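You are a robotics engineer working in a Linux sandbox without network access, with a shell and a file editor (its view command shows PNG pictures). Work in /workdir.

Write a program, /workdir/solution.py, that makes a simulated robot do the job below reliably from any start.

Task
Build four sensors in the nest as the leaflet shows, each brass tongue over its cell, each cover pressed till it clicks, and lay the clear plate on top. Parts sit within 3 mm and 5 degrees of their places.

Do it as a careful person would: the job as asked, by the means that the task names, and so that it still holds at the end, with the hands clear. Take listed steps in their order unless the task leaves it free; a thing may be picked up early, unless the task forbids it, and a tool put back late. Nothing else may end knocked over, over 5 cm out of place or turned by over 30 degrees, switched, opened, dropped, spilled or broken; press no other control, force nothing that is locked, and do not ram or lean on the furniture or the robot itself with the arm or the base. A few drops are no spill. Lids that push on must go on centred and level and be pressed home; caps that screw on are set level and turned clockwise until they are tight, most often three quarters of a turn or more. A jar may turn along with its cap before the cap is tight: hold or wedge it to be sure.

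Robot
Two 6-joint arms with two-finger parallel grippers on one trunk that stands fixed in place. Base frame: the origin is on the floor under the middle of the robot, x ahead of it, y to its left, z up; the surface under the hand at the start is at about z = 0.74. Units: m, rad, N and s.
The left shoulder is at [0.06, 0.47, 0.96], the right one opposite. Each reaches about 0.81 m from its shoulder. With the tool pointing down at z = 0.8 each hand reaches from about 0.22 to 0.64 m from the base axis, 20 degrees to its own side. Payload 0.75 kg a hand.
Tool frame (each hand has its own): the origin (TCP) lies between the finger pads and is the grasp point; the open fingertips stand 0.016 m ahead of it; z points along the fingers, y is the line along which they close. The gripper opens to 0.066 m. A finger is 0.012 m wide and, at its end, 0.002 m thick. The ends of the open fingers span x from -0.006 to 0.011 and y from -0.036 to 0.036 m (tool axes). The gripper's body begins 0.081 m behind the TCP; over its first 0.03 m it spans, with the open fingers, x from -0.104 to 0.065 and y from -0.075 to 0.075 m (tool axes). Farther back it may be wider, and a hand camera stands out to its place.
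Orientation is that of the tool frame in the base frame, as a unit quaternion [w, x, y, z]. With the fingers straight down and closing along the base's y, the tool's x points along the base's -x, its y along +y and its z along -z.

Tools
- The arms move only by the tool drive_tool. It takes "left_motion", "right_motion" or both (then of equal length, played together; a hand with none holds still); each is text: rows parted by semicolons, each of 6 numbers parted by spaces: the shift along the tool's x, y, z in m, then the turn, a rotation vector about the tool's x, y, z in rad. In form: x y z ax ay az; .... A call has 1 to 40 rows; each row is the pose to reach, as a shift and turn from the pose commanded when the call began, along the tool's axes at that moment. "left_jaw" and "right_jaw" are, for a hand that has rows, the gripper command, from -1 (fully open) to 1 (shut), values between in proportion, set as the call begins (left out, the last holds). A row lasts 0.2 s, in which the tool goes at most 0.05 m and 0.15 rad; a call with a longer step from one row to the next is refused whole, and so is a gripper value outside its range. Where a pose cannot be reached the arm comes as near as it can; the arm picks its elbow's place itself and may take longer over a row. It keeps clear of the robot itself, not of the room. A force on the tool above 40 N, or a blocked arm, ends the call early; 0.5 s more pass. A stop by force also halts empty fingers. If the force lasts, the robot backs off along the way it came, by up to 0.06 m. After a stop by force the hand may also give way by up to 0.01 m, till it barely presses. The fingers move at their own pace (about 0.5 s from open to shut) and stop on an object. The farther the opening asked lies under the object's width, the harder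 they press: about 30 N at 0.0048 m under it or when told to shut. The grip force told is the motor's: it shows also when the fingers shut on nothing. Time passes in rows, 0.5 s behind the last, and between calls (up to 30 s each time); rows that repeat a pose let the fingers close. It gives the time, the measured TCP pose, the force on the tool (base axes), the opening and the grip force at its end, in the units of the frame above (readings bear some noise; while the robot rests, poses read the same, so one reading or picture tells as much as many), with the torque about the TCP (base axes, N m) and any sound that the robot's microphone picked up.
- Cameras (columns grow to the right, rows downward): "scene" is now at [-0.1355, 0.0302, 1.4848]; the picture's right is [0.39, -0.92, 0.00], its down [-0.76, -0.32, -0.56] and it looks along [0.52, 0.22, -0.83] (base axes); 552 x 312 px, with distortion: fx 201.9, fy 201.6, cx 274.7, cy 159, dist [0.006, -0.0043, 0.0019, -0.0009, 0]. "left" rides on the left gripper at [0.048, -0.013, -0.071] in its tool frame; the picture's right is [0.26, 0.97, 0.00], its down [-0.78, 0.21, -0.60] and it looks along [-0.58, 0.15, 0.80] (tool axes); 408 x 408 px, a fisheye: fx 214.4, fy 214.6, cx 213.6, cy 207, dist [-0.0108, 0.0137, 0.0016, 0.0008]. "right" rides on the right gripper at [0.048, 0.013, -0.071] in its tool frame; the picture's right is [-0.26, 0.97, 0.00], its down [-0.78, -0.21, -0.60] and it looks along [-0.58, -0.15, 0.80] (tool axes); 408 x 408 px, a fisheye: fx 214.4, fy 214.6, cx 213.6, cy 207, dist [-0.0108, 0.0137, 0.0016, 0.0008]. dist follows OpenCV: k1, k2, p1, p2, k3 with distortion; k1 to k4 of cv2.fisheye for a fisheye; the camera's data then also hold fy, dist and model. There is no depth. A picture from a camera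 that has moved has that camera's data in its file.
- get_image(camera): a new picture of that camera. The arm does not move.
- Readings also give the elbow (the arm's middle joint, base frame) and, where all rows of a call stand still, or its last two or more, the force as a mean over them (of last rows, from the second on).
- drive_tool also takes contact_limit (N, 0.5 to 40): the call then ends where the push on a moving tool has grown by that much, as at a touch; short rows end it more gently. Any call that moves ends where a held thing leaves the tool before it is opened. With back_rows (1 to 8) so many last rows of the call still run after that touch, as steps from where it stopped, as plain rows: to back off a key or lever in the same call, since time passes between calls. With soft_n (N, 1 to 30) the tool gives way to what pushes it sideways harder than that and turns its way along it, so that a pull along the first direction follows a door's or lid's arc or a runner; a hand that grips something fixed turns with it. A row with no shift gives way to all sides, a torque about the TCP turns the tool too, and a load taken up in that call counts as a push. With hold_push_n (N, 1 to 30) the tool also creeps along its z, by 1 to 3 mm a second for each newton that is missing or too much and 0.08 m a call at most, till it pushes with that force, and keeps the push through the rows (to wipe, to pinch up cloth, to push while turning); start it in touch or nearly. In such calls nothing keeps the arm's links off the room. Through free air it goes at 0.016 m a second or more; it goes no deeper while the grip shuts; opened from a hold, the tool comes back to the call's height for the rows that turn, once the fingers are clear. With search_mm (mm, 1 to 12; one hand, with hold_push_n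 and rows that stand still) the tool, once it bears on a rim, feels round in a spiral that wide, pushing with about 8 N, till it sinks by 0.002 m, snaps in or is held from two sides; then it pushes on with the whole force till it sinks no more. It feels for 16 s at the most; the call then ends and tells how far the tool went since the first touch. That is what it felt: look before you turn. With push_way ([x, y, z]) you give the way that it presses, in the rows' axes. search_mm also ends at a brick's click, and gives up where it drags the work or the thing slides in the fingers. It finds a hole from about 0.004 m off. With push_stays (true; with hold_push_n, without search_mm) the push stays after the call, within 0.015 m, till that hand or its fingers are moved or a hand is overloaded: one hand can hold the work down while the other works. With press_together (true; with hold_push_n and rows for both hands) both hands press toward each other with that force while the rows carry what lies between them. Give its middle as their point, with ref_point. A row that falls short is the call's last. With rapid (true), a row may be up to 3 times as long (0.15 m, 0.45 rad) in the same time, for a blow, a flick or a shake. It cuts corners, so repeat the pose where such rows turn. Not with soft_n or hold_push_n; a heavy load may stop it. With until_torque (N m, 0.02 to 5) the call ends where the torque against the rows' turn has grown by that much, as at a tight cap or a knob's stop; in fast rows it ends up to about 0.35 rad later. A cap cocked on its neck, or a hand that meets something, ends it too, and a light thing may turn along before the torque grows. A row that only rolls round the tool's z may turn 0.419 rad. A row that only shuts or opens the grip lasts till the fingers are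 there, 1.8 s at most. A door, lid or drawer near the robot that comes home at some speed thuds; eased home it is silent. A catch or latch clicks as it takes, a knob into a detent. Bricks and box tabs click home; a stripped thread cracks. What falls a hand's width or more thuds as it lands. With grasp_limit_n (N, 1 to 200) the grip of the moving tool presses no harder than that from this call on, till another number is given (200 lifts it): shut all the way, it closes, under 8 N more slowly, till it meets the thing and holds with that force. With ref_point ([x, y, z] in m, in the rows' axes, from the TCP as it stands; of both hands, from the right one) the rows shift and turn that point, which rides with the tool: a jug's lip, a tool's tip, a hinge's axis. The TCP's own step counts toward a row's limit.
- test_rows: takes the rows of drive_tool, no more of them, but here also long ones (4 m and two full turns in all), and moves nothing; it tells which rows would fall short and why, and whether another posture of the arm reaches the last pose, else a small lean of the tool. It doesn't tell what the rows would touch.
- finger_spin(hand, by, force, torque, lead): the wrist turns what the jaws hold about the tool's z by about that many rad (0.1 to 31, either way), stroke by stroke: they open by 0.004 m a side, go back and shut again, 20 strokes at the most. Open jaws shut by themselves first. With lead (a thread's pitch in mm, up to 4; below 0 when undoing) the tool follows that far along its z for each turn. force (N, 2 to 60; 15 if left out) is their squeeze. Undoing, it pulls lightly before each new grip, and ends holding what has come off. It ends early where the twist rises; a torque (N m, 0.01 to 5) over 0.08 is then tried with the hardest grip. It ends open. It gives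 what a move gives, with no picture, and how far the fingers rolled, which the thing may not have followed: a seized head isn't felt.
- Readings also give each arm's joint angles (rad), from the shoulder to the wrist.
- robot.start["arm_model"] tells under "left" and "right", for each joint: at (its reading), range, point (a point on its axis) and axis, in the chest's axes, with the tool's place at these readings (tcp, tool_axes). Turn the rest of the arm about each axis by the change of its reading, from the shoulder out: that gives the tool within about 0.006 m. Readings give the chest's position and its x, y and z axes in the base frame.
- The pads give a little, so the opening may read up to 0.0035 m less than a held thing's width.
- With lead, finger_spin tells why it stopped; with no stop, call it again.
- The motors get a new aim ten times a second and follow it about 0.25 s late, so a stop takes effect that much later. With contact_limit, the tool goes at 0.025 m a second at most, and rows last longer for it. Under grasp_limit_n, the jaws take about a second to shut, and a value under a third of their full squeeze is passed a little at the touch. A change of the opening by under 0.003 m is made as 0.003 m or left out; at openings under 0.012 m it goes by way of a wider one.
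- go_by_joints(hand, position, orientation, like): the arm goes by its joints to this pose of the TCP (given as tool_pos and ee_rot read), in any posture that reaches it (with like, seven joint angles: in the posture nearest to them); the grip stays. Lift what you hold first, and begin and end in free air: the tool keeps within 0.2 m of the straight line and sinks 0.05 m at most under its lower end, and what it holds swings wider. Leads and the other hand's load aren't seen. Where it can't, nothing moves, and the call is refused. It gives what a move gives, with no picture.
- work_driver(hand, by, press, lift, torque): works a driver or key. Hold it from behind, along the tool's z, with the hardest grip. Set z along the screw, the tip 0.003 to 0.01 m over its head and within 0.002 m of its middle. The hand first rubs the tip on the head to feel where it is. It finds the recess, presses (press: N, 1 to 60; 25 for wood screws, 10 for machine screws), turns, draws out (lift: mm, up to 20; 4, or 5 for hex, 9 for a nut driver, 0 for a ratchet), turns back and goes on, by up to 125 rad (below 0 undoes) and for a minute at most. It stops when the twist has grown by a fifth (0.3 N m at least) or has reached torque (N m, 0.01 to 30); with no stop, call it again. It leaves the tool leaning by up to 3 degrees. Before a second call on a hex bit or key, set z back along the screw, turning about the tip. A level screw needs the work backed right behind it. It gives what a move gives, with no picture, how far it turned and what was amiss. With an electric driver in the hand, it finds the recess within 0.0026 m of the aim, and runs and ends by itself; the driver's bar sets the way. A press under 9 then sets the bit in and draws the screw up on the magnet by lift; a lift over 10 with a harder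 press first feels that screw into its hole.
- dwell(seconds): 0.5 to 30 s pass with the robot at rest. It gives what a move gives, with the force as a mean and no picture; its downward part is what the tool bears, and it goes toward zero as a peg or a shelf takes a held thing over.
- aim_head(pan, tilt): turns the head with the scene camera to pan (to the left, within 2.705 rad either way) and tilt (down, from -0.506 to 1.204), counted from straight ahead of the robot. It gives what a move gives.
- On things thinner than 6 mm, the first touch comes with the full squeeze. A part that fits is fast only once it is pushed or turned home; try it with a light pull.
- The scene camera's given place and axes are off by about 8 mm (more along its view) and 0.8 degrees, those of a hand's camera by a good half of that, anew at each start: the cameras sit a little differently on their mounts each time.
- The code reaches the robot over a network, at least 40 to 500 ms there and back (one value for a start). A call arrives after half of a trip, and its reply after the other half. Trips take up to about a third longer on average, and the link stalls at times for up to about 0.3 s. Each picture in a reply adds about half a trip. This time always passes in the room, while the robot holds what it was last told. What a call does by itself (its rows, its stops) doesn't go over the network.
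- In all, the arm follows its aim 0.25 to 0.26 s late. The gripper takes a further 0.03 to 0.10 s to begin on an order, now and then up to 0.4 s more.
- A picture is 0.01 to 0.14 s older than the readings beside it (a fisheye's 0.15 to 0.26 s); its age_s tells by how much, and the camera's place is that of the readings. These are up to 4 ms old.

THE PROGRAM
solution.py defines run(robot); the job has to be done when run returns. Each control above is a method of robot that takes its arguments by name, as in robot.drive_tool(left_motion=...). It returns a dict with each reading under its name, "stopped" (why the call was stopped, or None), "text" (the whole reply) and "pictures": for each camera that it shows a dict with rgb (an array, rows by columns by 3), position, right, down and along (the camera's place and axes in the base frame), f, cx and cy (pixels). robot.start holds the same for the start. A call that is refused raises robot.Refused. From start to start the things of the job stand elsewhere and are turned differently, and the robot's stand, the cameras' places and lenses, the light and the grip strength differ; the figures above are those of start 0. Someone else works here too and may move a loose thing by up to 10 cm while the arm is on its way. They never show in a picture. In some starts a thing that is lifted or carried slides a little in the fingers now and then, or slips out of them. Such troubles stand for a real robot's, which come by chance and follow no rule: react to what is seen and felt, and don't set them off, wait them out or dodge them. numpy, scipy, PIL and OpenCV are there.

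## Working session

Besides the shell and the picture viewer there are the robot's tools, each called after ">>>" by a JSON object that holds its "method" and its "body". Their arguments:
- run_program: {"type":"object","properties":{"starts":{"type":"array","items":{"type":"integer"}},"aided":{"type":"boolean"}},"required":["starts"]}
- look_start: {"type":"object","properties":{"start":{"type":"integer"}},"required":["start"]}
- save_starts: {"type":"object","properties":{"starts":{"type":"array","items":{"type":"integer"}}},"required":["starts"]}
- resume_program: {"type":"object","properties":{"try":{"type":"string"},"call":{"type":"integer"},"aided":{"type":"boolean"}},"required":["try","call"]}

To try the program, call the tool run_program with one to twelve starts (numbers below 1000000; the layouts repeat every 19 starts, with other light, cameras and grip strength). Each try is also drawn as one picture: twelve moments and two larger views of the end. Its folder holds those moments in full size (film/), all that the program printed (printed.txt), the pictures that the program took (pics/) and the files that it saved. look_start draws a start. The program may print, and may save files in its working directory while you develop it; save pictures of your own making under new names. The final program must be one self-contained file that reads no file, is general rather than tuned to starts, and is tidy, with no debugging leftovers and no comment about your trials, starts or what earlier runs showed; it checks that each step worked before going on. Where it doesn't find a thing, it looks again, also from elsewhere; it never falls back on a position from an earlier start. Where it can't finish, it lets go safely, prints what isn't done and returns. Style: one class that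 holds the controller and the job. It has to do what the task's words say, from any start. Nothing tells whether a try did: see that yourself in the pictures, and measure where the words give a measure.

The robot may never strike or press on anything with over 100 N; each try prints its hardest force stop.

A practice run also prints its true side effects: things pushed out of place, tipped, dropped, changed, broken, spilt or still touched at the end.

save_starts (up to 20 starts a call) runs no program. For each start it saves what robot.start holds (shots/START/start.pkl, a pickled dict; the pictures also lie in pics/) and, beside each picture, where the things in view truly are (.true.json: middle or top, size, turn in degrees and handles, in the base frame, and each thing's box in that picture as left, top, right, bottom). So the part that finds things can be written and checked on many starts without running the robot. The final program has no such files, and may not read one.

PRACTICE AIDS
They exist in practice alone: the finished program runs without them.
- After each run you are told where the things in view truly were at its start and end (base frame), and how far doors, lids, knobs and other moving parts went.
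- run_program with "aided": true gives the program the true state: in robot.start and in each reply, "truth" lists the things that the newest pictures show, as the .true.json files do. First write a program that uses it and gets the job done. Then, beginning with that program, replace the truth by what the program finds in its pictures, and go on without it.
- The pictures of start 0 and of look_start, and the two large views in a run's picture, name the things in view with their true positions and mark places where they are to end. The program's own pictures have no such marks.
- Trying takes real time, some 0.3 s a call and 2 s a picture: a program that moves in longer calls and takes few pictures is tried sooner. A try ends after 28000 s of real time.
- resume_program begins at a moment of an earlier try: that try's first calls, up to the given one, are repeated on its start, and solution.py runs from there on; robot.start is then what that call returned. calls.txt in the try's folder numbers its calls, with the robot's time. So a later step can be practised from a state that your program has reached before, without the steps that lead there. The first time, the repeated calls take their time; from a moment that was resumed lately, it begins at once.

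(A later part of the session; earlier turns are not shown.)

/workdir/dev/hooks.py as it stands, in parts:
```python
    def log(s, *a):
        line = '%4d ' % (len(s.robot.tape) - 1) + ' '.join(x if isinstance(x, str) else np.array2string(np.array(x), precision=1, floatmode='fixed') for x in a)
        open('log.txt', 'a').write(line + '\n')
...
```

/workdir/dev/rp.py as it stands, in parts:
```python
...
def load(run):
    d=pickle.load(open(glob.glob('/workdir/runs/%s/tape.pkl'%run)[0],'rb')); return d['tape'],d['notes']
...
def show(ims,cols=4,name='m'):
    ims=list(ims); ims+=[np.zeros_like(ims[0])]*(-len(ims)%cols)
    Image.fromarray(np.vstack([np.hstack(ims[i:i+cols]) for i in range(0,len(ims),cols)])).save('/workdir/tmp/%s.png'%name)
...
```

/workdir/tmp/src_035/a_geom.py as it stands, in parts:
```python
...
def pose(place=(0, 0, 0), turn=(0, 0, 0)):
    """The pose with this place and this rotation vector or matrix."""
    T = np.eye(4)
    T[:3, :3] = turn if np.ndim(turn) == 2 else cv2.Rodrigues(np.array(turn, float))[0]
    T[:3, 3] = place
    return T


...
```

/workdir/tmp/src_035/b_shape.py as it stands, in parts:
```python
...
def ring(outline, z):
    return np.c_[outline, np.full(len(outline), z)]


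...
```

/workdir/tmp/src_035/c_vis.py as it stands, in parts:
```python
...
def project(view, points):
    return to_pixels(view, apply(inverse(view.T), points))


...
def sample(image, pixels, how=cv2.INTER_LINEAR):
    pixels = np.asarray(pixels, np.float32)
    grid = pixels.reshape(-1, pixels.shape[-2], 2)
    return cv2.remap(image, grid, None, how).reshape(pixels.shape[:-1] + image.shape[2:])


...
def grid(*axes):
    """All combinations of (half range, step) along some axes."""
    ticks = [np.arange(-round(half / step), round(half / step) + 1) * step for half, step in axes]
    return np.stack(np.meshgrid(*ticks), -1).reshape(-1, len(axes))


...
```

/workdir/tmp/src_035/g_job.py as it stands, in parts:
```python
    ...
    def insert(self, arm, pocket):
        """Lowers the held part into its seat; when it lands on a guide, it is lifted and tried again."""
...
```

```bash
cd /workdir; sed -n 381,740p src/g_job.py
```

```text
        if self.nest_home is None or norm(self.nest.T[:3, 3] - self.nest_home[:3, 3]) > 0.06:
            self.nest_home = self.nest.T
        shifts = grid((0.04, 4 * MM), (0.06, 6 * MM), (0, 1)) - (0.04, 0, 0)
        goals = [pose(shift) @ self.nest_home for shift in shifts]
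        costs = hardship(self.arms, goals, 8 * MM) + 5 * norm(shifts) + 20 * (norm(shifts) > LEEWAY)
        goal = goals[costs.argmin()]
        if costs.min() > now:
            return False
        self.pulls += 1
        pins = np.array([[-PIN_X, 0, 0], [PIN_X, 0, 0]])
        ways = (apply(goal, pins) - apply(self.nest.T, pins)) * (1, 1, 0)
        pin, way = max(zip(pins, ways), key=lambda pair: norm(pair[1]))
        options = [option for option in self.options("pin", self.nest.T @ pose(pin), False)
                   if strain(option.arm, pose(way) @ option.T) < 2 and self.has_room(option.T, 0.03, self.obstacles())]
        if not options:
            return False
        arm, grip = options[0].arm, options[0].grip
        self.travel(arm, self.aloft(arm, options[0].T), 0.03)
        self.track_nest(self.look(arm), 8 * MM)
        T, self.nest_lost = self.nest.T @ pose(pin) @ grip.T, True
        self.glide(arm, backed_off(T, 14 * MM))
        self.close_on(arm, T, grip.width)
        lead = np.zeros(3)
        for _ in range(6):
            self.glide(arm, drawn_in(arm, pose(way + lead) @ T), 3 * MM)
            short = (T[:3, 3] + way - self.tool(arm)[:3, 3]) * (1, 1, 0)
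            if norm(short) < 4 * MM or norm(lead) > 0.04:
                break
            lead += 0.8 * short
        self.glide(arm, self.tool(arm))
        self.set_gap(arm, 0.03)
        self.lift(arm, 0.035, 8 * MM)
        self.seek_nest()
        return True

    def shove(self, kind):
        """Pushes a part of this kind that lies where no grip can take it; tells whether it did."""
        stuck = [part for part in self.loose if part.kind == kind
                 and not any(self.roomy(self.options(kind, part.T, True), kind, part.T, part, OPEN_NARROW))]
        plan = next(filter(None, map(self.plan_shove, stuck)), None) if self.shoves < MOST_SHOVES else None
        if plan is None:
            return False
        arm, part, before = plan.arm, plan.part, plan.part.T
        self.shoves += 1
        self.travel(arm, self.aloft(arm, plan.T), WIDEST)
        self.relocate([self.look(arm)], part, 16 * MM)
        T = drawn_in(arm, pose(part.T[:3, 3] - before[:3, 3]) @ plan.T)
        self.set_gap(arm, 0.0)
        self.glide(arm, raised(T, 18 * MM))
        self.home_in(arm, T, TIP[None], (1.0, 0.7, 0.5))
        self.glide(arm, drawn_in(arm, pose(plan.way) @ tool_pose(arm, arm.goal)), 3 * MM)
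        self.glide(arm, drawn_in(arm, pose(UP * 0.025 - 0.2 * plan.way) @ tool_pose(arm, arm.goal)))
        self.forget(part)
        self.seek(kind, plan.after[:3, 3])
        return True

    def pick(self, plan):
        """Takes a loose part as planned."""
        arm, part, grip = plan.arm, plan.part, plan.grip
        part.T = plan.source
        self.attempts.append(Record(arm=arm, T=plan.T, place=part.T[:3, 3]))
        self.travel(arm, drawn_in(arm, backed_off(plan.T, 0.02) @ pose((0, 0, -0.035))), grip.width + plan.opening)
        views = [self.look(arm)]
        self.relocate(views, part, 16 * MM)
        surprise = norm(change(plan.source, part.T) * (1, 1, 1, 0.05, 0.05, 0.05))
        if strain(arm, part.T @ grip.T) == np.inf or surprise > 8 * MM:
            raise Mishap(f"the {part.kind} needs another grip")
        self.glide(arm, backed_off(part.T @ grip.T, 14 * MM))
        views.append(self.look(arm))
        self.relocate(views, part, 4 * MM)
        self.close_on(arm, part.T @ grip.T, grip.width)
        slip = change(grip.T, inverse(part.T) @ self.tool(arm)) * (1, 0, 1, 0, 1, 0)
        held = grip.held if self.gap(arm) < 0.83 * grip.width else grip.T
        part.grip, part.rough, part.width, arm.held = inverse(changed(held, slip)), grip.rough, grip.width, part
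        self.forget(part)
        if not self.holds(arm):
            self.release(arm)
            self.lose(part, part.T[:3, 3], f"the grip on a {part.kind} missed")
        self.vacate(part)
        part.moves, part.misfit, part.studied, self.snapped = part.moves + 1, False, -2, False
        self.lift(arm, 0.02, 6 * MM)
        if not self.holds(arm):
            raise Mishap(f"the {part.kind} slipped")

    def release(self, arm):
        """Opens the fingers as far as there is room and draws them clear."""
        part, arm.held = arm.held, None
        part.T = self.tool(arm) @ part.grip
        roomy = self.has_room(raised(self.tool(arm), 2.5 * MM), part.width + OPEN_WIDE + 3 * MM, self.obstacles())
        self.loose.append(part)
        self.set_gap(arm, part.width + (OPEN_WIDE if roomy else OPEN_NARROW))
        self.lift(arm, 16 * MM)
        self.glide(arm, drawn_in(arm, raised(self.tool(arm), 8 * MM) @ pose((0, 0, -0.015))), gap=WIDEST)

    def lay_down(self, arm, T):
        """Lays the held part on the mat."""
        part = arm.held
        self.travel(arm, drawn_in(arm, raised(T @ inverse(part.grip), 0.02)))
        with suppress(Mishap):
            self.track_held(self.look(arm))
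        self.glide(arm, drawn_in(arm, raised(T @ inverse(part.grip), -2.5 * MM)), step=4 * MM)
        self.release(arm)
        part.T = flat(*part.T[:2, 3], self.mat_height, yaw_of(part.T))

    def put_aside(self, arm):
        """Lays the held part on the nearest free place on the mat, or else back where it was."""
        part = arm.held
        poses, margin = self.free_places(part.kind)
        tools, obstacles = poses @ inverse(part.grip), self.obstacles()
        cost = strain(arm, tools) + 0.02 / margin + 5 * norm(tools[:, :3, 3] - self.nest.T[:3, 3])
        places = (poses[k] for k in np.argsort(cost)[:100] if cost[k] < np.inf
                  and self.has_room(raised(tools[k], 3 * MM), part.width + 2 * OPEN_WIDE, obstacles))
        self.lay_down(arm, next(places, part.T))

    def turn_over(self, part):
        """Lets a cell topple onto its other face from a steep grip; from a cramped place it is only laid aside."""
        starts = list(self.roomy(self.options("cell", part.T, True), "cell", part.T, part, OPEN_NARROW))
        if not starts:
            raise CannotFinish("an upside-down cell can't be taken")
        places, margin = self.free_places("cell")
        places, obstacles, ways = places[margin > 0.6 * margin.max()][::5], self.obstacles(but=part), []
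        for start, height in product(starts, (0.018, 0.026, 0.034)):
            if abs(start.grip.T[2, 0]) > 0.6:
                tools = raised(places, height) @ toppled(start.grip)
                ways += [(cost + start.cost + 100 * height, start, T)
                         for cost, T in zip(strain(start.arm, tools), tools) if cost < 9]
        ways.sort(key=lambda way: way[0])
        _, start, T = next((way for way in ways if self.has_room(way[2], 0.04, obstacles)), (0, starts[0], None))
        self.pick(Record(part=part, arm=start.arm, grip=start.grip, source=part.T, T=start.T, opening=OPEN_NARROW))
        if T is None:
            self.put_aside(start.arm)
        else:
            self.travel(start.arm, T)
            self.release(start.arm)
            self.forget(part)
            self.seek("cell", part.T[:3, 3])

    def sight_seat(self, arm, pocket, radius):
        """Measures the held part and its seat in one picture; gives the seat's pose."""
        view, part = self.look(arm), arm.held
        self.track_held(view)
        self.track_nest(view, radius)
        if part.kind not in ("shell", "plate"):
            self.track_shell(view, pocket, 0.3 * MM)
        seat = self.seat(part.kind, pocket)
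        if not reachable(arm, raised(seat @ inverse(part.grip), SEATS[part.kind].entry)):
            raise Mishap(f"the {part.kind}'s seat is out of this grip's reach")
        return seat

    def insert(self, arm, pocket):
        """Lowers the held part into its seat; when it lands on a guide, it is lifted and tried again."""
        part, fits = arm.held, SEATS[arm.held.kind]
        self.travel(arm, self.aloft(arm, self.seat(part.kind, pocket) @ inverse(part.grip)))
        seat = self.sight_seat(arm, pocket, 8 * MM)
        self.glide(arm, drawn_in(arm, raised(seat @ inverse(part.grip), fits.entry + 10 * MM)))
        seat = self.sight_seat(arm, pocket, 3 * MM)
        for attempt in range(MOST_LANDINGS):
            goal, ends = seat @ inverse(part.grip), apply(part.grip, ENDS[part.kind])
            if attempt or norm(change(tool_pose(arm, arm.goal), goal)[3:5]) > 0.025:
                self.glide(arm, drawn_in(arm, raised(goal, fits.entry + 9 * MM)))
            perch = self.perch(arm, goal)
            if self.home_in(arm, raised(goal, max(fits.entry + 2.5 * MM, perch + 1.5 * MM)), ends):
                self.land(arm, raised(goal, max(perch - 2 * MM, 0)), ends)
                seat = self.sight_seat(arm, pocket, 2 * MM)
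                miss = misplacement(part.kind, seat, self.tool(arm) @ part.grip)
                if self.may_let_go(part.kind, miss, perch, attempt):
                    if part.kind == "plate":
                        self.lift(arm, -miss[:, 2].min() - 0.5 * MM, 2 * MM)
                    return
            elif attempt >= 2:
                break
            self.lift(arm, 11 * MM)
        self.missing += [(kind, seat[:3, 3]) for kind in KINDS if self.count(kind) > (kind == part.kind)]
        if part.kind != "plate":
            self.reopen(pocket)
        raise Mishap(f"the {part.kind} does not go in")

    def reopen(self, pocket):
        """Counts all that sits in a pocket as loose again, so that it is checked anew and put right if need be."""
        for kind in self.sensors[pocket]:
            self.note_loose(kind, self.seat(kind, pocket))
            self.loose[-1].face_up = True
        self.sensors[pocket] = {}

    def perch(self, arm, T):
        """How far above a tool pose the fingers may come to rest on the nest or on what sits in it."""
        fingers, around = finger_shape(round(arm.held.width, 3)), moved(self.assembly(), self.nest.T)
        heights = np.arange(0, 6 * MM, 0.5 * MM)
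        return next((h for h in heights if distance_between(fingers, raised(T, h), around) > 0.6 * MM), heights[-1])

    def may_let_go(self, kind, miss, perch, attempt):
        """Whether a part that misses its seat by so much is between its guides or will drop between them."""
        fits, high = SEATS[kind], miss[:, 2].mean()
        if kind == "plate":
            return miss[:, 2].max() < fits.entry - 4 * MM
        highest = max(1.3 * fits.entry, perch + 1.5 * MM) + 0.15 * MM * attempt
        widest = fits.play * (0.7 + 0.03 * attempt + 0.6 * max(1 - high / (0.55 * fits.entry), 0))
        return high < highest and np.abs(miss[:, :2]).max() < widest

    def measure_laid(self, views, part, pocket):
        """Fits a part that lies in or near its seat; gives how high and how far aside it lies, against the limits."""
        kind, fits, before = part.kind, SEATS[part.kind], self.nest.T
        self.track_nest(views[-1], 4 * MM)
        for view in views[:-1]:
            view.T = self.nest.T @ inverse(before) @ view.T
        seat, shape, others = self.seat(kind, pocket), SHAPES[kind], self.obstacles(but=part).solids
        cov, shifts = spread(3 * MM, 3 * MM, 0.1, 0.1), grid(*[(9 * MM, 1.5 * MM)] * 2, (3 * MM, 3 * MM))
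        starts = search(views[-1], shape, [seat @ tilt for tilt in SLIGHT_TILTS], shifts, 1.0, others=others)
        found = fit(views, shape, seat, cov, others=others, slack=0.2 * MM)
        other = best_of(fit(views, shape, T, cov, others=others, slack=0.2 * MM) for T in starts)
        found = other if other.score > found.score + 0.03 else found
        part.T, miss = found.T, misplacement(kind, seat, found.T)
        found.excess = max(miss[:, 2].max() / min(0.6 * fits.entry, 3.5 * MM),
                           np.abs(miss[:, :2]).max() / (fits.play + 1.1 * MM))
        found.seen = found.score > KINDS[kind].sure * 0.55
        return found

    def confirm(self, arm, part, pocket, views):
        """Checks that a part sits in its seat, from more sides if one picture leaves doubt."""
        more = self.look_at(arm, self.seat(part.kind, pocket)[:3, 3], CLOSE_VIEWS)
        while True:
            found = self.measure_laid(views, part, pocket) if views else Record(seen=False)
            part.face_up = part.face_up or found.seen and any(shows_print(view, found.T) for view in views)
            enough = len(views) >= (2 if part.kind in ("cell", "module") else 1)
            beyond_doubt = enough and found.seen and part.face_up and found.excess < 0.85
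            if beyond_doubt or (view := next(more, None)) is None:
                break
            views.append(view)
        if not found.seen:
            self.lose(part, self.seat(part.kind, pocket)[:3, 3], f"the {part.kind} is not in its seat")
        if found.excess > 1 or not part.face_up or part.kind == "cover" and not self.press_cover(pocket, part):
            part.misfit, part.overturned, part.studied = True, not part.face_up, len(self.attempts)
            raise Mishap(f"the {part.kind} does not sit right")
        self.forget(part)
        if part.kind == "shell":
            within = inverse(self.nest.T) @ part.T
            self.sensors[pocket]["shell"] = flat(*within[:2, 3], 0, yaw_of(within))
            self.track_shell(views[-1], pocket, 1 * MM)
        else:
            self.sensors[pocket][part.kind] = COVER_HOME if part.kind == "cover" else SEATS[part.kind].T

    def press_cover(self, pocket, part):
        """Presses the middle of a cover with the shut fingers, ever harder, until it clicks."""
        for _ in range(2):
            if self.snapped:
                break
            top, obstacles = apply(self.seat("cover", pocket), UP * 12 * MM), self.obstacles(but=part)
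            ways = sorted(((strain(arm, T) + cost + 0.5 * arm.parked, arm, T) for arm in self.arms
                           for T, cost in pressing_poses(arm, top)), key=lambda way: way[0])
            clear = (way for way in ways if way[0] < np.inf and self.has_room(way[2], 0.0, obstacles))
            _, arm, T = next(clear, ways[0])
            self.travel(arm, drawn_in(arm, raised(T, 0.025)), 0.0)
            before = self.nest.T
            self.track_nest(self.look(arm), 4 * MM)
            T = self.nest.T @ inverse(before) @ T
            self.glide(arm, raised(T, 10 * MM))
            self.home_in(arm, raised(T, 4 * MM), PADS, (1.0, 0.6))
            self.lift(arm, -5 * MM)
            rest, give = joints_for(arm, arm.command), -jacobian(arm, self.joints(arm), TIP)[2] / STIFFNESS
            for force in PRESSES:
                if not self.snapped:
                    self.send(arm, [within_reach(rest + give * force)] * 3)
            self.send(arm, [rest] * 2)
            self.lift(arm, 0.03, 8 * MM)
        return self.snapped

    # ------------------------------------------------------------ the job

    def steps_left(self):
        """The leaflet's steps that are still to do, each as a kind of part and the pockets that lack it."""
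        steps = [(kind, [pocket for pocket in pockets if kind not in self.sensors[pocket]]) for kind, pockets in STEPS]
        return [(kind, lacking) for kind, lacking in steps if lacking]

    def install(self, kind, pockets):
        """Brings one part of this kind home in one of these pockets, or a stage nearer."""
        for part in self.loose:
            if part.overturned:
                self.turn_over(part)
                return
            for pocket in pockets:
                place = self.seat(kind, pocket)[:3, 3]
                if part.kind == kind and not part.misfit and norm(part.T[:3, 3] - place) < 6 * MM:
                    self.confirm(self.nearest_arm(place), part, pocket, [])
                    return
        if kind != "plate" and self.pull_nest():
            return
        plan = self.plan(kind, pockets)
        stuck = plan is None or plan.opening == OPEN_TIGHT and len(self.tries_at(plan.part.T[:3, 3])) > 1
        if stuck and self.shove(kind):
            return
        if plan is None:
            self.seek_everywhere()
        elif slope_of(plan.part.T) > LEANING and plan.part.studied < len(self.attempts):
            self.forget(plan.part)
            self.seek(kind, plan.part.T[:3, 3])
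        elif plan.relay is not None:
            if plan.part.moves >= MOST_MOVES:
                raise CannotFinish(f"no grip brings the {kind} to its place")
            self.pick(plan)
            self.lay_down(plan.arm, plan.relay)
        else:
            self.pick(plan)
            self.insert(plan.arm, plan.pocket)
            self.release(plan.arm)
            self.confirm(plan.arm, plan.part, plan.pocket, [self.look(plan.arm)])

    def free_hands(self):
        """Brings both arms under control again and empties them."""
        for arm in self.arms:
            if arm.adrift:
                self.regain(arm)
            if arm.held is not None and self.gap(arm) < 0.5 * arm.held.width:
                self.missing.append((arm.held.kind, self.tool(arm)[:3, 3]))
                arm.held = None
        if self.nest_lost:
            self.seek_nest()
        for arm in self.arms:
            if arm.held is not None:
                self.put_aside(arm)

    def work(self):
        """Goes through the leaflet's steps; after a setback it tidies up and takes up the step again."""
        for _ in range(MOST_SETBACKS):
            try:
                while steps := self.steps_left():
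                    self.free_hands()
                    if self.mat is None:
                        self.take_stock(self.get_bearings())
                    self.seek_missing()
                    self.install(*steps[0])
                return
            except (Mishap, ValueError, self.robot.Refused) as mishap:
                print(f"Setback: {mishap}.")
        raise CannotFinish("too much went wrong")

    def withdraw(self):
        """Lays down what is held and takes both hands clear of the work."""
        self.nest_lost = False
        for _ in range(3):
            with suppress(Mishap, self.robot.Refused):
                self.free_hands()
                for arm in self.arms:
                    if not arm.parked:
                        self.park(arm)
                return

    def run(self):
        """Does the job; whatever stops it, the hands end empty and clear and what is left is told."""
        try:
            self.work()
        except Exception as reason:
            print(f"Stopping: {reason}.")
        self.withdraw()
        left = [kind if kind == "plate" else f"{kind} in pocket {pocket + 1}"
                for kind, pockets in self.steps_left() for pocket in pockets]
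        print("Not done: " + ", ".join(left) + "." if left else "Four sensors are built and the plate lies on top.")


def run(robot):
    SensorBuilder(robot).run()
```

```bash
cd /workdir; cat dev/rp.py; cat dev/hooks.py; cat dev/tsurvey.py; cat dev/ed.py
```

```text
"""offline helpers: load tapes, rebuild views, draw overlays"""
import sys,pickle,glob,time; sys.path.insert(0,'/workdir/dev')
from core import *
from PIL import Image
np.set_printoptions(precision=4,suppress=True,linewidth=190)
def load(run):
    d=pickle.load(open(glob.glob('/workdir/runs/%s/tape.pkl'%run)[0],'rb')); return d['tape'],d['notes']
def fat(r):
    if not r.get('pictures'): return r
    return {**r,'pictures':{c:{**p,'rgb':cv2.imdecode(p['png'],1)} for c,p in r['pictures'].items()}}
class Replay:
    Refused=type('Refused',(Exception,),{})
    def __init__(s,tape): s.tape=tape; s.k=0; s.start=fat(tape[0][2])
    def __getattr__(s,name):
        def call(**kw):
            s.k+=1; n,_,r=s.tape[s.k]; assert n==name,(s.k,n,name); return fat(r)
        return call
def builder(run):
    tape,notes=load(run); b=SensorBuilder(Replay(tape if (tape[0][2].get('pictures') or {}).get('left') else load('013_start5')[0])); b.notes=notes; b.tape=tape
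    c=[n for n in notes if n['kind']=='calib']
    if c:
        for a in b.arms: vars(a).update(c[-1]['arms'][a.name])
        b.nest=Record(kind='nest',T=c[-1]['nest']); b.mat_height=b.nest.T[2,3]-NEST_HEIGHT
    return b
def view_at(b,call):
    n=[n for n in b.notes if n['kind']=='look' and n['call']==call][0]
    v=make_view(fat(b.tape[call][2])['pictures'][n['arm']]); v.arm=[a for a in b.arms if a.name==n['arm']][0]; v.q=n['q']; v.gap=n['gap']; v.call=call
    return b.placed(v)
def all_views(b): return [view_at(b,n['call']) for n in b.notes if n['kind']=='look']
COL=[(255,0,255),(255,255,0),(0,255,0),(0,160,255)]
def overlay(v,items=(),s=1.0,crop=None,others=(),gain=1.0,text='',mask=False):
    im=np.clip(255*(v.rgb/255.)**(1/gain),0,255).astype(np.uint8)
    if mask: im[cv2.morphologyEx(v.free.astype(np.uint8),cv2.MORPH_GRADIENT,np.ones((2,2)))>0]=(255,0,0)
    im=cv2.resize(im,None,fx=s,fy=s,interpolation=cv2.INTER_CUBIC)
    for k,(m,T) in enumerate(items):
        i,w=edges_in_view(v,m,T,others)
        if len(i):
          for u in (project(v,apply(T,m.at[i]))+.5)*s-.5: cv2.circle(im,(int(u[0]*16),int(u[1]*16)),12,COL[k%4],-1,cv2.LINE_AA,4)
    if crop is not None:
        c,r=crop; c=project(v,np.array(c)[None])[0] if len(c)==3 else c; im=cv2.getRectSubPix(im,(int(round(2*r*s)),)*2,(float(int(c[0]*s)),float(int(c[1]*s))))
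    im=np.ascontiguousarray(im[::-1,::-1]); cv2.putText(im,text,(3,13),0,.45,(255,255,0),1,cv2.LINE_AA); return im
def show(ims,cols=4,name='m'):
    ims=list(ims); ims+=[np.zeros_like(ims[0])]*(-len(ims)%cols)
    Image.fromarray(np.vstack([np.hstack(ims[i:i+cols]) for i in range(0,len(ims),cols)])).save('/workdir/tmp/%s.png'%name)
NAMES={'sensor shell':'shell','button cell':'cell','radio module':'module','snap cover':'cover','weight plate':'plate','sensor nest':'nest'}
def truth_at(b,call):
    while not b.tape[call][2].get('truth'): call-=1
    T=b.tape[call][2]['truth']; T=T['things'] if isinstance(T,dict) else T; out=[]
    for t in T:
        k=NAMES[t['name']]; P=flat(*t['centre'],t['yaw']*DEG)@pose({'shell':(0,-.0205,-.012),'module':(.0075,0,-.004),'cell':(0,0,-.0025),'cover':(0,0,-.006),'plate':(0,0,-.017),'nest':(0,0,-.014)}[k])
        out.append(Record(kind=k,T=P,tilt=t['tilt']))
    return out
def calibrated(run):
    tape,notes=load(run); b=SensorBuilder(Replay(tape)); b.tape=tape; b.notes=notes; V=b.get_bearings(); return b,V
def state(run,call=None):
    st=pickle.load(open('/workdir/runs/%s/tape.pkl'%run,'rb'))['states']; b=builder(run)
    vars(b).update(pickle.loads(st[max(c for c in st if call is None or c<=call)]))
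    for p in b.loose: [vars(p).setdefault(*kv) for kv in (('studied',-2),('face_up',p.kind!='cell' or p.T[2,3]<.764 and p.T[2,3]>b.mat_height+.004),('overturned',False))]
    return b
    def log(s, *a):
        line = '%4d ' % (len(s.robot.tape) - 1) + ' '.join(x if isinstance(x, str) else np.array2string(np.array(x), precision=1, floatmode='fixed') for x in a)
        open('log.txt', 'a').write(line + '\n')
    def relocate(s, views, part, radius):
        T0 = part.T; _note(s, 'before', what=part.kind, view=views[-1].call, T=T0); _fits.clear(); super().relocate(views, part, radius); r = next(f for f in _fits if f.T is part.T)
        s.log('relocate', part.kind, '%.2f' % r.score, change(T0, part.T) * 1e3); _note(s, 'fit', what=part.kind, view=views[-1].call, T=part.T, how='relocate', score=r.score); return r
    def track_nest(s, view, radius):
        T0 = s.nest.T; _fits.clear(); super().track_nest(view, radius); r = best_of(_fits)
        s.log('nest %.2f %d' % (r.score, r.amount), change(T0, s.nest.T) * 1e3); _note(s, 'fit', what='nest', view=view.call, T=s.nest.T, how='nest', sensors=[dict(x) for x in s.sensors], score=r.score); return r
    def track_shell(s, view, pocket, doubt):
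        _fits.clear(); super().track_shell(view, pocket, doubt); r = best_of(_fits)
        s.log('shell', str(pocket), '%.2f %d' % (r.score, r.amount), change(POCKETS[pocket], s.sensors[pocket]['shell'])[[0, 1, 5]] * 1e3); _note(s, 'fit', what='shell', view=view.call, T=r.T, how='shell', score=r.score); return r
    def track_held(s, view):
        p = view.arm.held; T0 = p.grip; _fits.clear(); super().track_held(view); r = best_of(_fits)
        s.log('held', p.kind, '%.2f %d' % (r.score, r.amount), change(T0, p.grip) * 1e3, 'gap %.1f' % (view.gap * 1e3), 'tip', apply(inverse(p.grip), TIP) * 1e3); _note(s, 'fit', what=p.kind, view=view.call, T=r.T, how='held', grip=p.grip, score=r.score); return r
    def home_in(s, arm, T, points, *a, **kw):
        n = len(s.robot.tape); r = super().home_in(arm, T, points, *a, **kw)
        s.log('home' if r else 'HELDUP', 'n=%d' % (len(s.robot.tape) - n), ((apply(s.tool(arm), points) - apply(T, points)) * 1e3)[:2].ravel()); return r
    def install(s, kind, pockets):
        s.robot.states[len(s.robot.tape) - 1] = _pk.dumps({k: v for k, v in vars(s).items() if k not in ('robot', 'reading')})
        try: return super().install(kind, pockets)
        except Mishap as e: s.log('MISHAP', str(e), 'gaps', [s.gap(a) * 1e3 for a in s.arms]); raise
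    def may_let_go(s, kind, miss, perch, attempt):
        r = super().may_let_go(kind, miss, perch, attempt); s.log('DOWN?', kind, str(r), 'xy', np.abs(miss[:, :2]).max(0) * 1e3, 'z', miss[:, 2] * 1e3, s.true(kind), 'perch %.1f' % (perch * 1e3)); return r
    def true(s, kind, T=None):
        arm = [a for a in s.arms if not a.parked][0]
        p = (s.tool(arm) @ arm.held.grip if T is None else T)[:3, 3]
        L = [r['truth'] for _, _, r in s.robot.tape[-6:] if r.get('truth')]
        L = [t for t in (L[-1] if L else []) if kind in t['name']]
        if not L: return ''
        t = min(L, key=lambda t: norm(np.array(t['centre'])[:2] - p[:2]))
        if norm(np.array(t['centre'])[:2] - p[:2]) > .04: return ''
        return 'TRUE z %.1f..%.1f tilt %d' % (*(np.array(t['foot_top_z']) * 1e3 - 765 - SEATS[kind].T[2, 3] * 1e3), t['tilt'])
    def measure_laid(s, views, part, pocket):
        r = super().measure_laid(views, part, pocket)
        s.log('LAID', part.kind, str(pocket), 'views %d score %.2f excess %.2f' % (len(views), r.score, r.excess), change(s.seat(part.kind, pocket), r.T) * 1e3, s.true(part.kind, r.T)); _note(s, 'fit', what=part.kind, view=views[-1].call, T=r.T, how='laid', score=r.score); return r
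    def press_cover(s, *a):
        r = super().press_cover(*a); s.log('PRESS', str(r)); return r
    def note_loose(s, kind, T):
        s.log('FOUND', kind, T[:3, 3] * 1e3, 'yaw %d slope %d' % (yaw_of(T) / DEG, slope_of(T) / DEG)); return super().note_loose(kind, T)
    def seek(s, kind, point):
        s.log('SEEK', kind, point * 1e3); return super().seek(kind, point)
    def seek_everywhere(s):
        s.log('RESURVEY'); return super().seek_everywhere()
    def plan(s, kind, pockets):
        p = super().plan(kind, pockets)
        if p: s.log('PLAN', kind, str(p.pocket), p.arm.name, 'relay' if p.relay is not None else '', 'rough' * p.grip.rough, 'narrow' * (p.opening < .007) + '-tight' * (p.opening < .004), 'lean %d' % (np.arctan2(-p.grip.T[2, 0], -p.grip.T[2, 2]) / DEG), 'cost %.1f' % p.cost, p.part.T[:3, 3] * 1e3, 'slope %d' % (slope_of(p.part.T) / DEG))
        return p
    def seek_nest(s):
        T0 = s.nest.T; super().seek_nest(); s.log('NESTAT', s.nest.T[:3, 3] * 1e3, yaw_of(s.nest.T) / DEG, 'moved', (s.nest.T[:3, 3] - T0[:3, 3]) * 1e3)
    def anchor(s, arm, T):
        s.log('ANCHOR', arm.name); return super().anchor(arm, T)
    def turn_over(s, part):
        s.log('TURNOVER', part.T[:3, 3] * 1e3); r = super().turn_over(part)
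        L = [r['truth'] for _, _, r in s.robot.tape[-6:] if r.get('truth')]
        s.log('TURNED', str([(np.round(np.array(t['centre']) * 1e3).tolist(), t['tilt']) for t in (L[-1] if L else []) if 'cell' in t['name']])); return r
"""take_stock on the recorded surveys; compares with the truth"""
import sys,os; sys.path.insert(0,'/workdir/dev')
os.environ['OMP_NUM_THREADS']='1'
from rp import *
cv2.setNumThreads(1)
MID={'shell':(0,.0205,.012),'module':(-.0075,0,.004),'cell':(0,0,.0025),'cover':(0,0,.006),'plate':(0,0,.017)}
runs=[os.path.basename(r) for p in sys.argv[2:] for r in sorted(glob.glob('/workdir/runs/%s*'%p))][int(sys.argv[1])::2]
for run in runs:
    b=builder(run); c=[n for n in b.notes if n['kind']=='calib'][-1]['call']
    V=[view_at(b,n['call']) for n in b.notes if n['kind']=='look' and n['call']<=c]
    b.take_stock(V)
    tr={}
    for k in range(c+1):
        for t in b.tape[k][2].get('truth') or []: tr[(t['name'],)+tuple(np.round(t['centre'],2))]=t
    out=[]
    for p in b.loose:
        m=apply(p.T,MID[p.kind]); L=[t for t in tr.values() if NAMES.get(t['name'])==p.kind]
        t=min(L,key=lambda t:norm((m-t['centre'])[:2]),default=None)
        if t is None or norm((m-t['centre'])[:2])>.02: out.append('%s? slope %d'%(p.kind,slope_of(p.T)/DEG)); continue
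        d=slope_of(p.T)/DEG-t['tilt']
        if abs(d)>6: out.append('%s slope %d true %d'%(p.kind,slope_of(p.T)/DEG,t['tilt']))
    print(run,len(b.loose),[k for k,_ in b.missing],out,flush=True)
import sys
def sub(path, old, new):
    p='/workdir/src/'+path; s=open(p).read()
    assert s.count(old)==1, (path, s.count(old), old[:70]); open(p,'w').write(s.replace(old,new))
def between(path, start, end, new):
    p='/workdir/src/'+path; s=open(p).read(); i=s.index(start); j=s.index(end,i+1); assert s.count(start)==1,(start,s.count(start)); open(p,'w').write(s[:i]+new+s[j:])
```

```bash
cd /workdir; cat dev/resume.py; cat dev/x_short.py dev/x_drop.py; cat dev/wrap.py; cat dev/sum.py; ls runs | tr '\n' ' '; df -h /workdir | tail -1; du -sh runs
```

```text
"""python3 dev/resume.py RUN -> lists checkpoints ; RUN:CALL ... -> writes dev/x_resume.py (state chosen by the clock)"""
import sys,pickle,base64,zlib
sys.path.insert(0,'/workdir/dev')
def get(run): return pickle.load(open('/workdir/runs/%s/tape.pkl'%run,'rb'))
if ':' not in sys.argv[1]:
    for c,s in get(sys.argv[1])['states'].items(): d=pickle.loads(s); print(c,sum(len(x) for x in d['sensors']),end=' | ')
else:
    B={}
    for a in sys.argv[1:]:
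        run,c=a.split(':'); d=get(run); print(a,d['tape'][int(c)][0],d['tape'][int(c)][2].get('clock'))
        k=int(c)
        while 'clock' not in d['tape'][k][2]: k-=1
        B[float(d['tape'][k][2]['clock'])]=base64.b64encode(zlib.compress(d['states'][int(c)])).decode()
    open('/workdir/dev/x_resume.py','w').write('''    def __init__(s, robot):
        import base64, zlib
        B = %r
        super().__init__.__func__
        s.robot, s.reading = robot, robot.start; vars(s).update(_pk.loads(zlib.decompress(base64.b64decode(B[min(B, key=lambda t: abs(t - robot.start.get('clock', 0)))])))); [vars(p).setdefault(*kv) for p in s.loose for kv in (('studied',-2),('face_up',p.kind!='cell' or s.mat_height+.004<p.T[2,3]<s.mat_height+.013),('overturned',False))]
        _note(s, 'calib', arms={a.name: dict(offset=a.offset.copy(), mount=a.mount, seen_mount=a.seen_mount) for a in s.arms}, nest=s.nest.T, rms=0)
    def get_bearings(s): return []
    def take_stock(s, views): views and super().take_stock(views)
'''.replace('        super().__init__.__func__\n','')%B)
    def steps_left(s):
        L = super().steps_left(); n = sum(len(x) for x in s.sensors)
        s.n0 = getattr(s, 'n0', n)
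        return L if n <= s.n0 and len(s.robot.tape) < 420 else []
    ODDS = dict(shell=.65, cell=.15, module=.3, cover=.3, plate=.2)
    def pick(s, plan):
        if not hasattr(s, 'rng'): s.rng = np.random.default_rng(int(abs(s.arms[0].offset[0]) * 1e7)); s.drops = 0
        s.fuse = None; super().pick(plan)
        if s.drops < 8 and s.rng.random() < s.ODDS[plan.part.kind]: s.fuse = int(s.rng.integers(3, 26))
    def send(s, arm, aims, gap=None):
        if getattr(s, 'fuse', None) and arm.held is not None:
            if s.fuse < len(aims):
                k, s.fuse = s.fuse, None; s.drops += 1
                super().send(arm, aims[:k], gap); part = arm.held; s.fell = (s.tool(arm) @ part.grip)[:3, 3]
                s.log('DROP', part.kind, s.fell * 1e3, 'nest', apply(inverse(s.nest.T), s.fell) * 1e3)
                super().send(arm, (aims[k:] + aims[-1:])[:2], s.gap(arm) + 4.5 * MM); super().send(arm, [joints_for(arm, arm.command)] * 3, 0.0)
                arm.command, arm.goal, arm.adrift = s.read_pose(arm), s.joints(arm), True
                raise Mishap('dropped')
            s.fuse = max(s.fuse - len(aims), 1)
        return super().send(arm, aims, gap)
    def seek(s, kind, point):
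        known = [apply(T, SHAPES[kind].at).mean(0) for T in [p.T for p in s.loose if p.kind == kind] + [s.seat(kind, k) for k, x in enumerate(s.sensors) if kind in x]]
        n = len(s.robot.tape); super().seek(kind, point)
        L = [r['truth'] for _, _, r in s.robot.tape[n:] if r.get('truth')]
        for t in (L[-1] if L else []):
            if kind in t['name'] and all(norm((p - t['centre'])[:2]) > .022 for p in known): s.log('  truth', kind, np.array(t['centre']) * 1e3, 'tilt %d foot %.0f' % (t['tilt'], t['foot_top_z'][0] * 1e3))

# ---- development logger
import pickle as _pk, time as _time, traceback as _tb
_PLAIN = ('clock', 'chest position', 'chest axes', 'head pan, tilt')
class _Tape:
    def __init__(s, robot): s.r = robot; s.start = robot.start; s.Refused = robot.Refused; s.tape = [('start', {}, s.slim(robot.start))]; s.notes = []; s.states = {}; s.truth = robot.start.get('truth')
    def slim(s, d): return {k: ({c: {**{a: b for a, b in p.items() if a != 'rgb'}, 'png': cv2.imencode('.png', p['rgb'])[1]} for c, p in v.items() if c != 'scene'} if k == 'pictures' and v else v) for k, v in d.items()}
    def __getattr__(s, name):
        def call(**kw):
            out = getattr(s.r, name)(**kw); s.tape.append((name, kw, s.slim(out)))
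            for line in out['text'].splitlines():
                if line.split(':')[0] not in _PLAIN and not line.startswith(('left', 'right', 'truth', 'stops so far')): open('log.txt', 'a').write('%4d TEXT %s\n' % (len(s.tape) - 1, line[:200])) if name != 'get_image' else 0
            return out
        return call
import collections as _co
_fits, _fit = _co.deque(maxlen=60), fit
def fit(*a, **kw):
    r = _fit(*a, **kw); _fits.append(r); return r
def _note(b, kind, **kw): b.robot.notes.append(dict(kind=kind, call=len(b.robot.tape) - 1, **kw))
class _Dev(SensorBuilder):
    def work(s):
        try: super().work()
        except CannotFinish: raise
        except Exception: open('log.txt', 'a').write('   0 CRASH ' + _tb.format_exc()); raise
    def follow(s, arm, path, *a, **kw):
        q0 = s.joints(arm); out = super().follow(arm, path, *a, **kw)
        _note(s, 'move', arm=arm.name, q0=q0, goal=path[-1], before=path[-2] if len(path) > 1 else q0, cmd=joints_for(arm, arm.command) + arm.offset, q=s.joints(arm), held=arm.held and arm.held.kind, offset=arm.offset.copy(), n=len(path), ok=out)
        return out
    def look(s, arm):
        v = super().look(arm); v.call = len(s.robot.tape) - 1
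        _note(s, 'look', arm=arm.name, q=v.q, gap=v.gap, T=v.T); return v
    def calibrate_mount(s, arm, views):
        m = arm.mount; r = super().calibrate_mount(arm, views); s.log('mount', arm.name, 'score %.2f' % r, change(np.eye(4), arm.mount @ inverse(m)) * 1e3); return r
    def calibrate_joints(s, sightings):
        r = super().calibrate_joints(sightings)
        s.log('calib rms %.2f' % r, [sum(v.arm is a for v, _, _ in sightings) for a in s.arms], 'nest', s.nest.T[:3, 3] * 1e3, yaw_of(s.nest.T) / DEG)
        _note(s, 'calib', arms={a.name: dict(offset=a.offset.copy(), mount=a.mount, seen_mount=a.seen_mount) for a in s.arms}, nest=s.nest.T, rms=r); return r
#DEVHOOKS
def run(robot):
    np.set_printoptions(suppress=True, linewidth=200); t = _Tape(robot); t0 = _time.time()
    try: _Dev(t).run()
    except Exception: print(_tb.format_exc()[-700:])
    print('real %.0f s cpu %.0f' % (_time.time() - t0, _time.process_time()))
    _pk.dump(dict(tape=t.tape, notes=t.notes, states=t.states), open('tape.pkl', 'wb'))
"""python3 dev/sum.py PREFIX : one line per run + true errors of the seated parts (aided runs)"""
import sys,os,re,collections; sys.path.insert(0,'/workdir/dev')
from rp import *
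for d in sorted(glob.glob('/workdir/runs/%s*'%sys.argv[1])):
    run=os.path.basename(d); P=open(d+'/printed.txt').read().splitlines(); calls=open(d+'/calls.txt').read().splitlines()[-1].split()[:2]
    sb=collections.Counter(l[9:50] for l in P if l.startswith('Setback'))
    print(run,'L%d'%(int(run.split('start')[1])%19),calls,'DONE' if any(l.startswith('Four') for l in P) else 'FAILED',dict(sb))
    if os.path.exists(d+'/log.txt'):
        L=[l.split() for l in open(d+'/log.txt')]; last={}
        for w in L:
            if w[1]=='LAID' and 'TRUE' in w: last[w[2],w[3]]=(w[w.index('TRUE')+2],int(w[-1]))
        bad={k:v for k,v in last.items() if v[1]>2 and k[0]!='cover'}
        C=collections.Counter(w[1] for w in L); print('     ',{k:C[k] for k in('SEEK','RESURVEY','HELDUP','TURNOVER','NESTAT') if C[k]},'relays',sum('relay' in w for w in L if w[1]=='PLAN'),'tight',sum('narrow-tight' in w for w in L),'tilted at end',bad or '')
002_start1 003_start0 004_start0 005_start0 006_start0 007_start0 007_start3 008_start0 008_start1 009_start0 010_start0 010_start5 010_start7 010_start9 011_start0 011_start5 012_start0 013_start0 013_start5 014_start0 014_start2 014_start5 015_start5 016_start5 017_start0 017_start1 017_start2 017_start3 017_start4 017_start6 018_start10 018_start11 018_start13 018_start3 018_start4 018_start5 018_start6 018_start7 018_start8 018_start9 019_start4 020_start4 022_start10 022_start12 022_start14 022_start15 022_start16 022_start17 022_start18 022_start3 022_start8 023_start19 023_start22 023_start23 023_start25 023_start26 023_start28 023_start31 023_start32 023_start35 024_start38 024_start39 024_start40 024_start43 024_start47 024_start49 024_start52 024_start55 025_start41 025_start42 025_start44 025_start45 025_start46 025_start48 025_start50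 025_start51 026_start58 026_start60 026_start61 026_start63 026_start65 026_start66 026_start67 026_start69 026_start70 026_start73 027_start67 028_start63 029_start70 030_start44 031_start60 032_start63 033_start63 034_start76 034_start78 034_start79 034_start81 034_start82 034_start84 034_start86 034_start89 034_start91 034_start94 035_start102 035_start104 035_start106 035_start107 035_start109 035_start111 035_start112 035_start96 035_start98 035_start99 /dev/vda        252G  9.8G   72G  13% /
8.2G	runs
```

```bash
cd /workdir; cat > dev/tcast.py <<'EOF'
import sys; sys.path.insert(0,'/workdir/dev')
from rp import *
rows=[]
def stat(p):
    v=Record(focal=np.array([p['f'],p['fy']]),centre=np.array([p['cx'],p['cy']]),bend=np.array(p['dist']),T=pose(p['position'],np.c_[p['right'],p['down'],p['along']]))
    px=project(v,ring(grid((0.12,0.01),(0.36,0.01))+(0.45,0),0.75))
    c=sample(p['rgb'],px).astype(float); c=c[c.max(1)>70]
    h=np.log((c[:,::2]+1)/(c[:,1:2]+1)); k=h[:,0]<=np.median(h[:,0])
    return len(c),*np.median(h[k],0),*np.median(c[k],0)
for f in sorted(glob.glob('/workdir/shots/*/start.pkl')):
    s=pickle.load(open(f,'rb'))
    for n in ('left','right'): rows.append((f.split('/')[-2],n,stat(s['pictures'][n])))
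A=np.array([r[2] for r in rows]); print(len(A)); print(np.percentile(A,[0,2,10,50,90,98,100],axis=0))
m=np.median(A,0)
for r in rows:
    if np.abs(np.array(r[2][1:3])-m[1:3]).max()>.1 or abs(r[2][4]-m[4])>45: print(r[0],r[1],np.array(r[2]))
EOF
python3 dev/tcast.py
```

```text
158
[[ 489.       -0.5984   -0.4367   71.      115.      106.    ]
 [ 693.6      -0.5266   -0.1066   78.28    129.28    123.49  ]
 [ 980.3      -0.4983   -0.0818   89.      144.      135.7   ]
 [1262.       -0.4415   -0.0435  105.25    166.      159.    ]
 [1457.3      -0.3837    0.0055  136.3     200.      195.6   ]
 [1557.6      -0.3482    0.0407  154.16    225.86    217.72  ]
 [1603.        0.2781    0.0617  222.      247.      227.    ]]
10 left [1136.       -0.4012   -0.0177  155.      232.      226.5   ]
1002 right [728.      -0.3824  -0.0762 149.     220.     203.5   ]
1004 left [1393.       -0.408    -0.0928  142.      214.      195.    ]
1005 right [1187.       -0.3102   -0.0877  119.      163.      150.    ]
1007 left [1457.       -0.3836   -0.0543  147.      215.      203.    ]
1013 left [1603.       -0.3956   -0.0601  155.      230.      216.    ]
1013 right [1426.       -0.3732   -0.0817  169.      247.      227.    ]
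1016 left [1303.       -0.5984    0.0395   80.      144.      150.    ]
1017 left [1225.       -0.3901   -0.06    149.      219.      206.    ]
1020 left [1351.       -0.4246   -0.0516  149.      226.      214.    ]
1021 left [1355.       -0.5191    0.0617   84.      143.      152.    ]
1031 left [1575.       -0.4527   -0.0043  137.      215.      214.5   ]
1042 left [1278.       -0.4229    0.0297  139.      214.      221.    ]
1045 right [1137.       -0.3342   -0.0821  105.      149.      137.    ]
1051 left [1469.       -0.4457   -0.0319  138.      212.      206.    ]
1051 right [1210.       -0.4796   -0.0402   71.      115.      111.    ]
106 left [1326.        0.2781   -0.4367  222.      166.      106.    ]
106 right [1210.       -0.4124   -0.0344  149.      225.      218.    ]
17 left [1322.       -0.4394   -0.0126  136.      215.      211.    ]
```

```bash
cd /workdir; python3 - <<'EOF'
import sys; sys.path.insert(0,'/workdir/dev')
from rp import *
s=pickle.load(open('/workdir/shots/106/start.pkl','rb'))
L=s['pictures']['left']['rgb']; R=s['pictures']['right']['rgb']
g=np.exp(-np.array([0.2781+0.4415,0,-0.4367+0.0435]))
C=L*g; C=np.where(L>=250,C.max(-1,keepdims=True),C).clip(0,255).astype(np.uint8)
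show([L,C,R],3)
EOF
```

```text
(no output)
```

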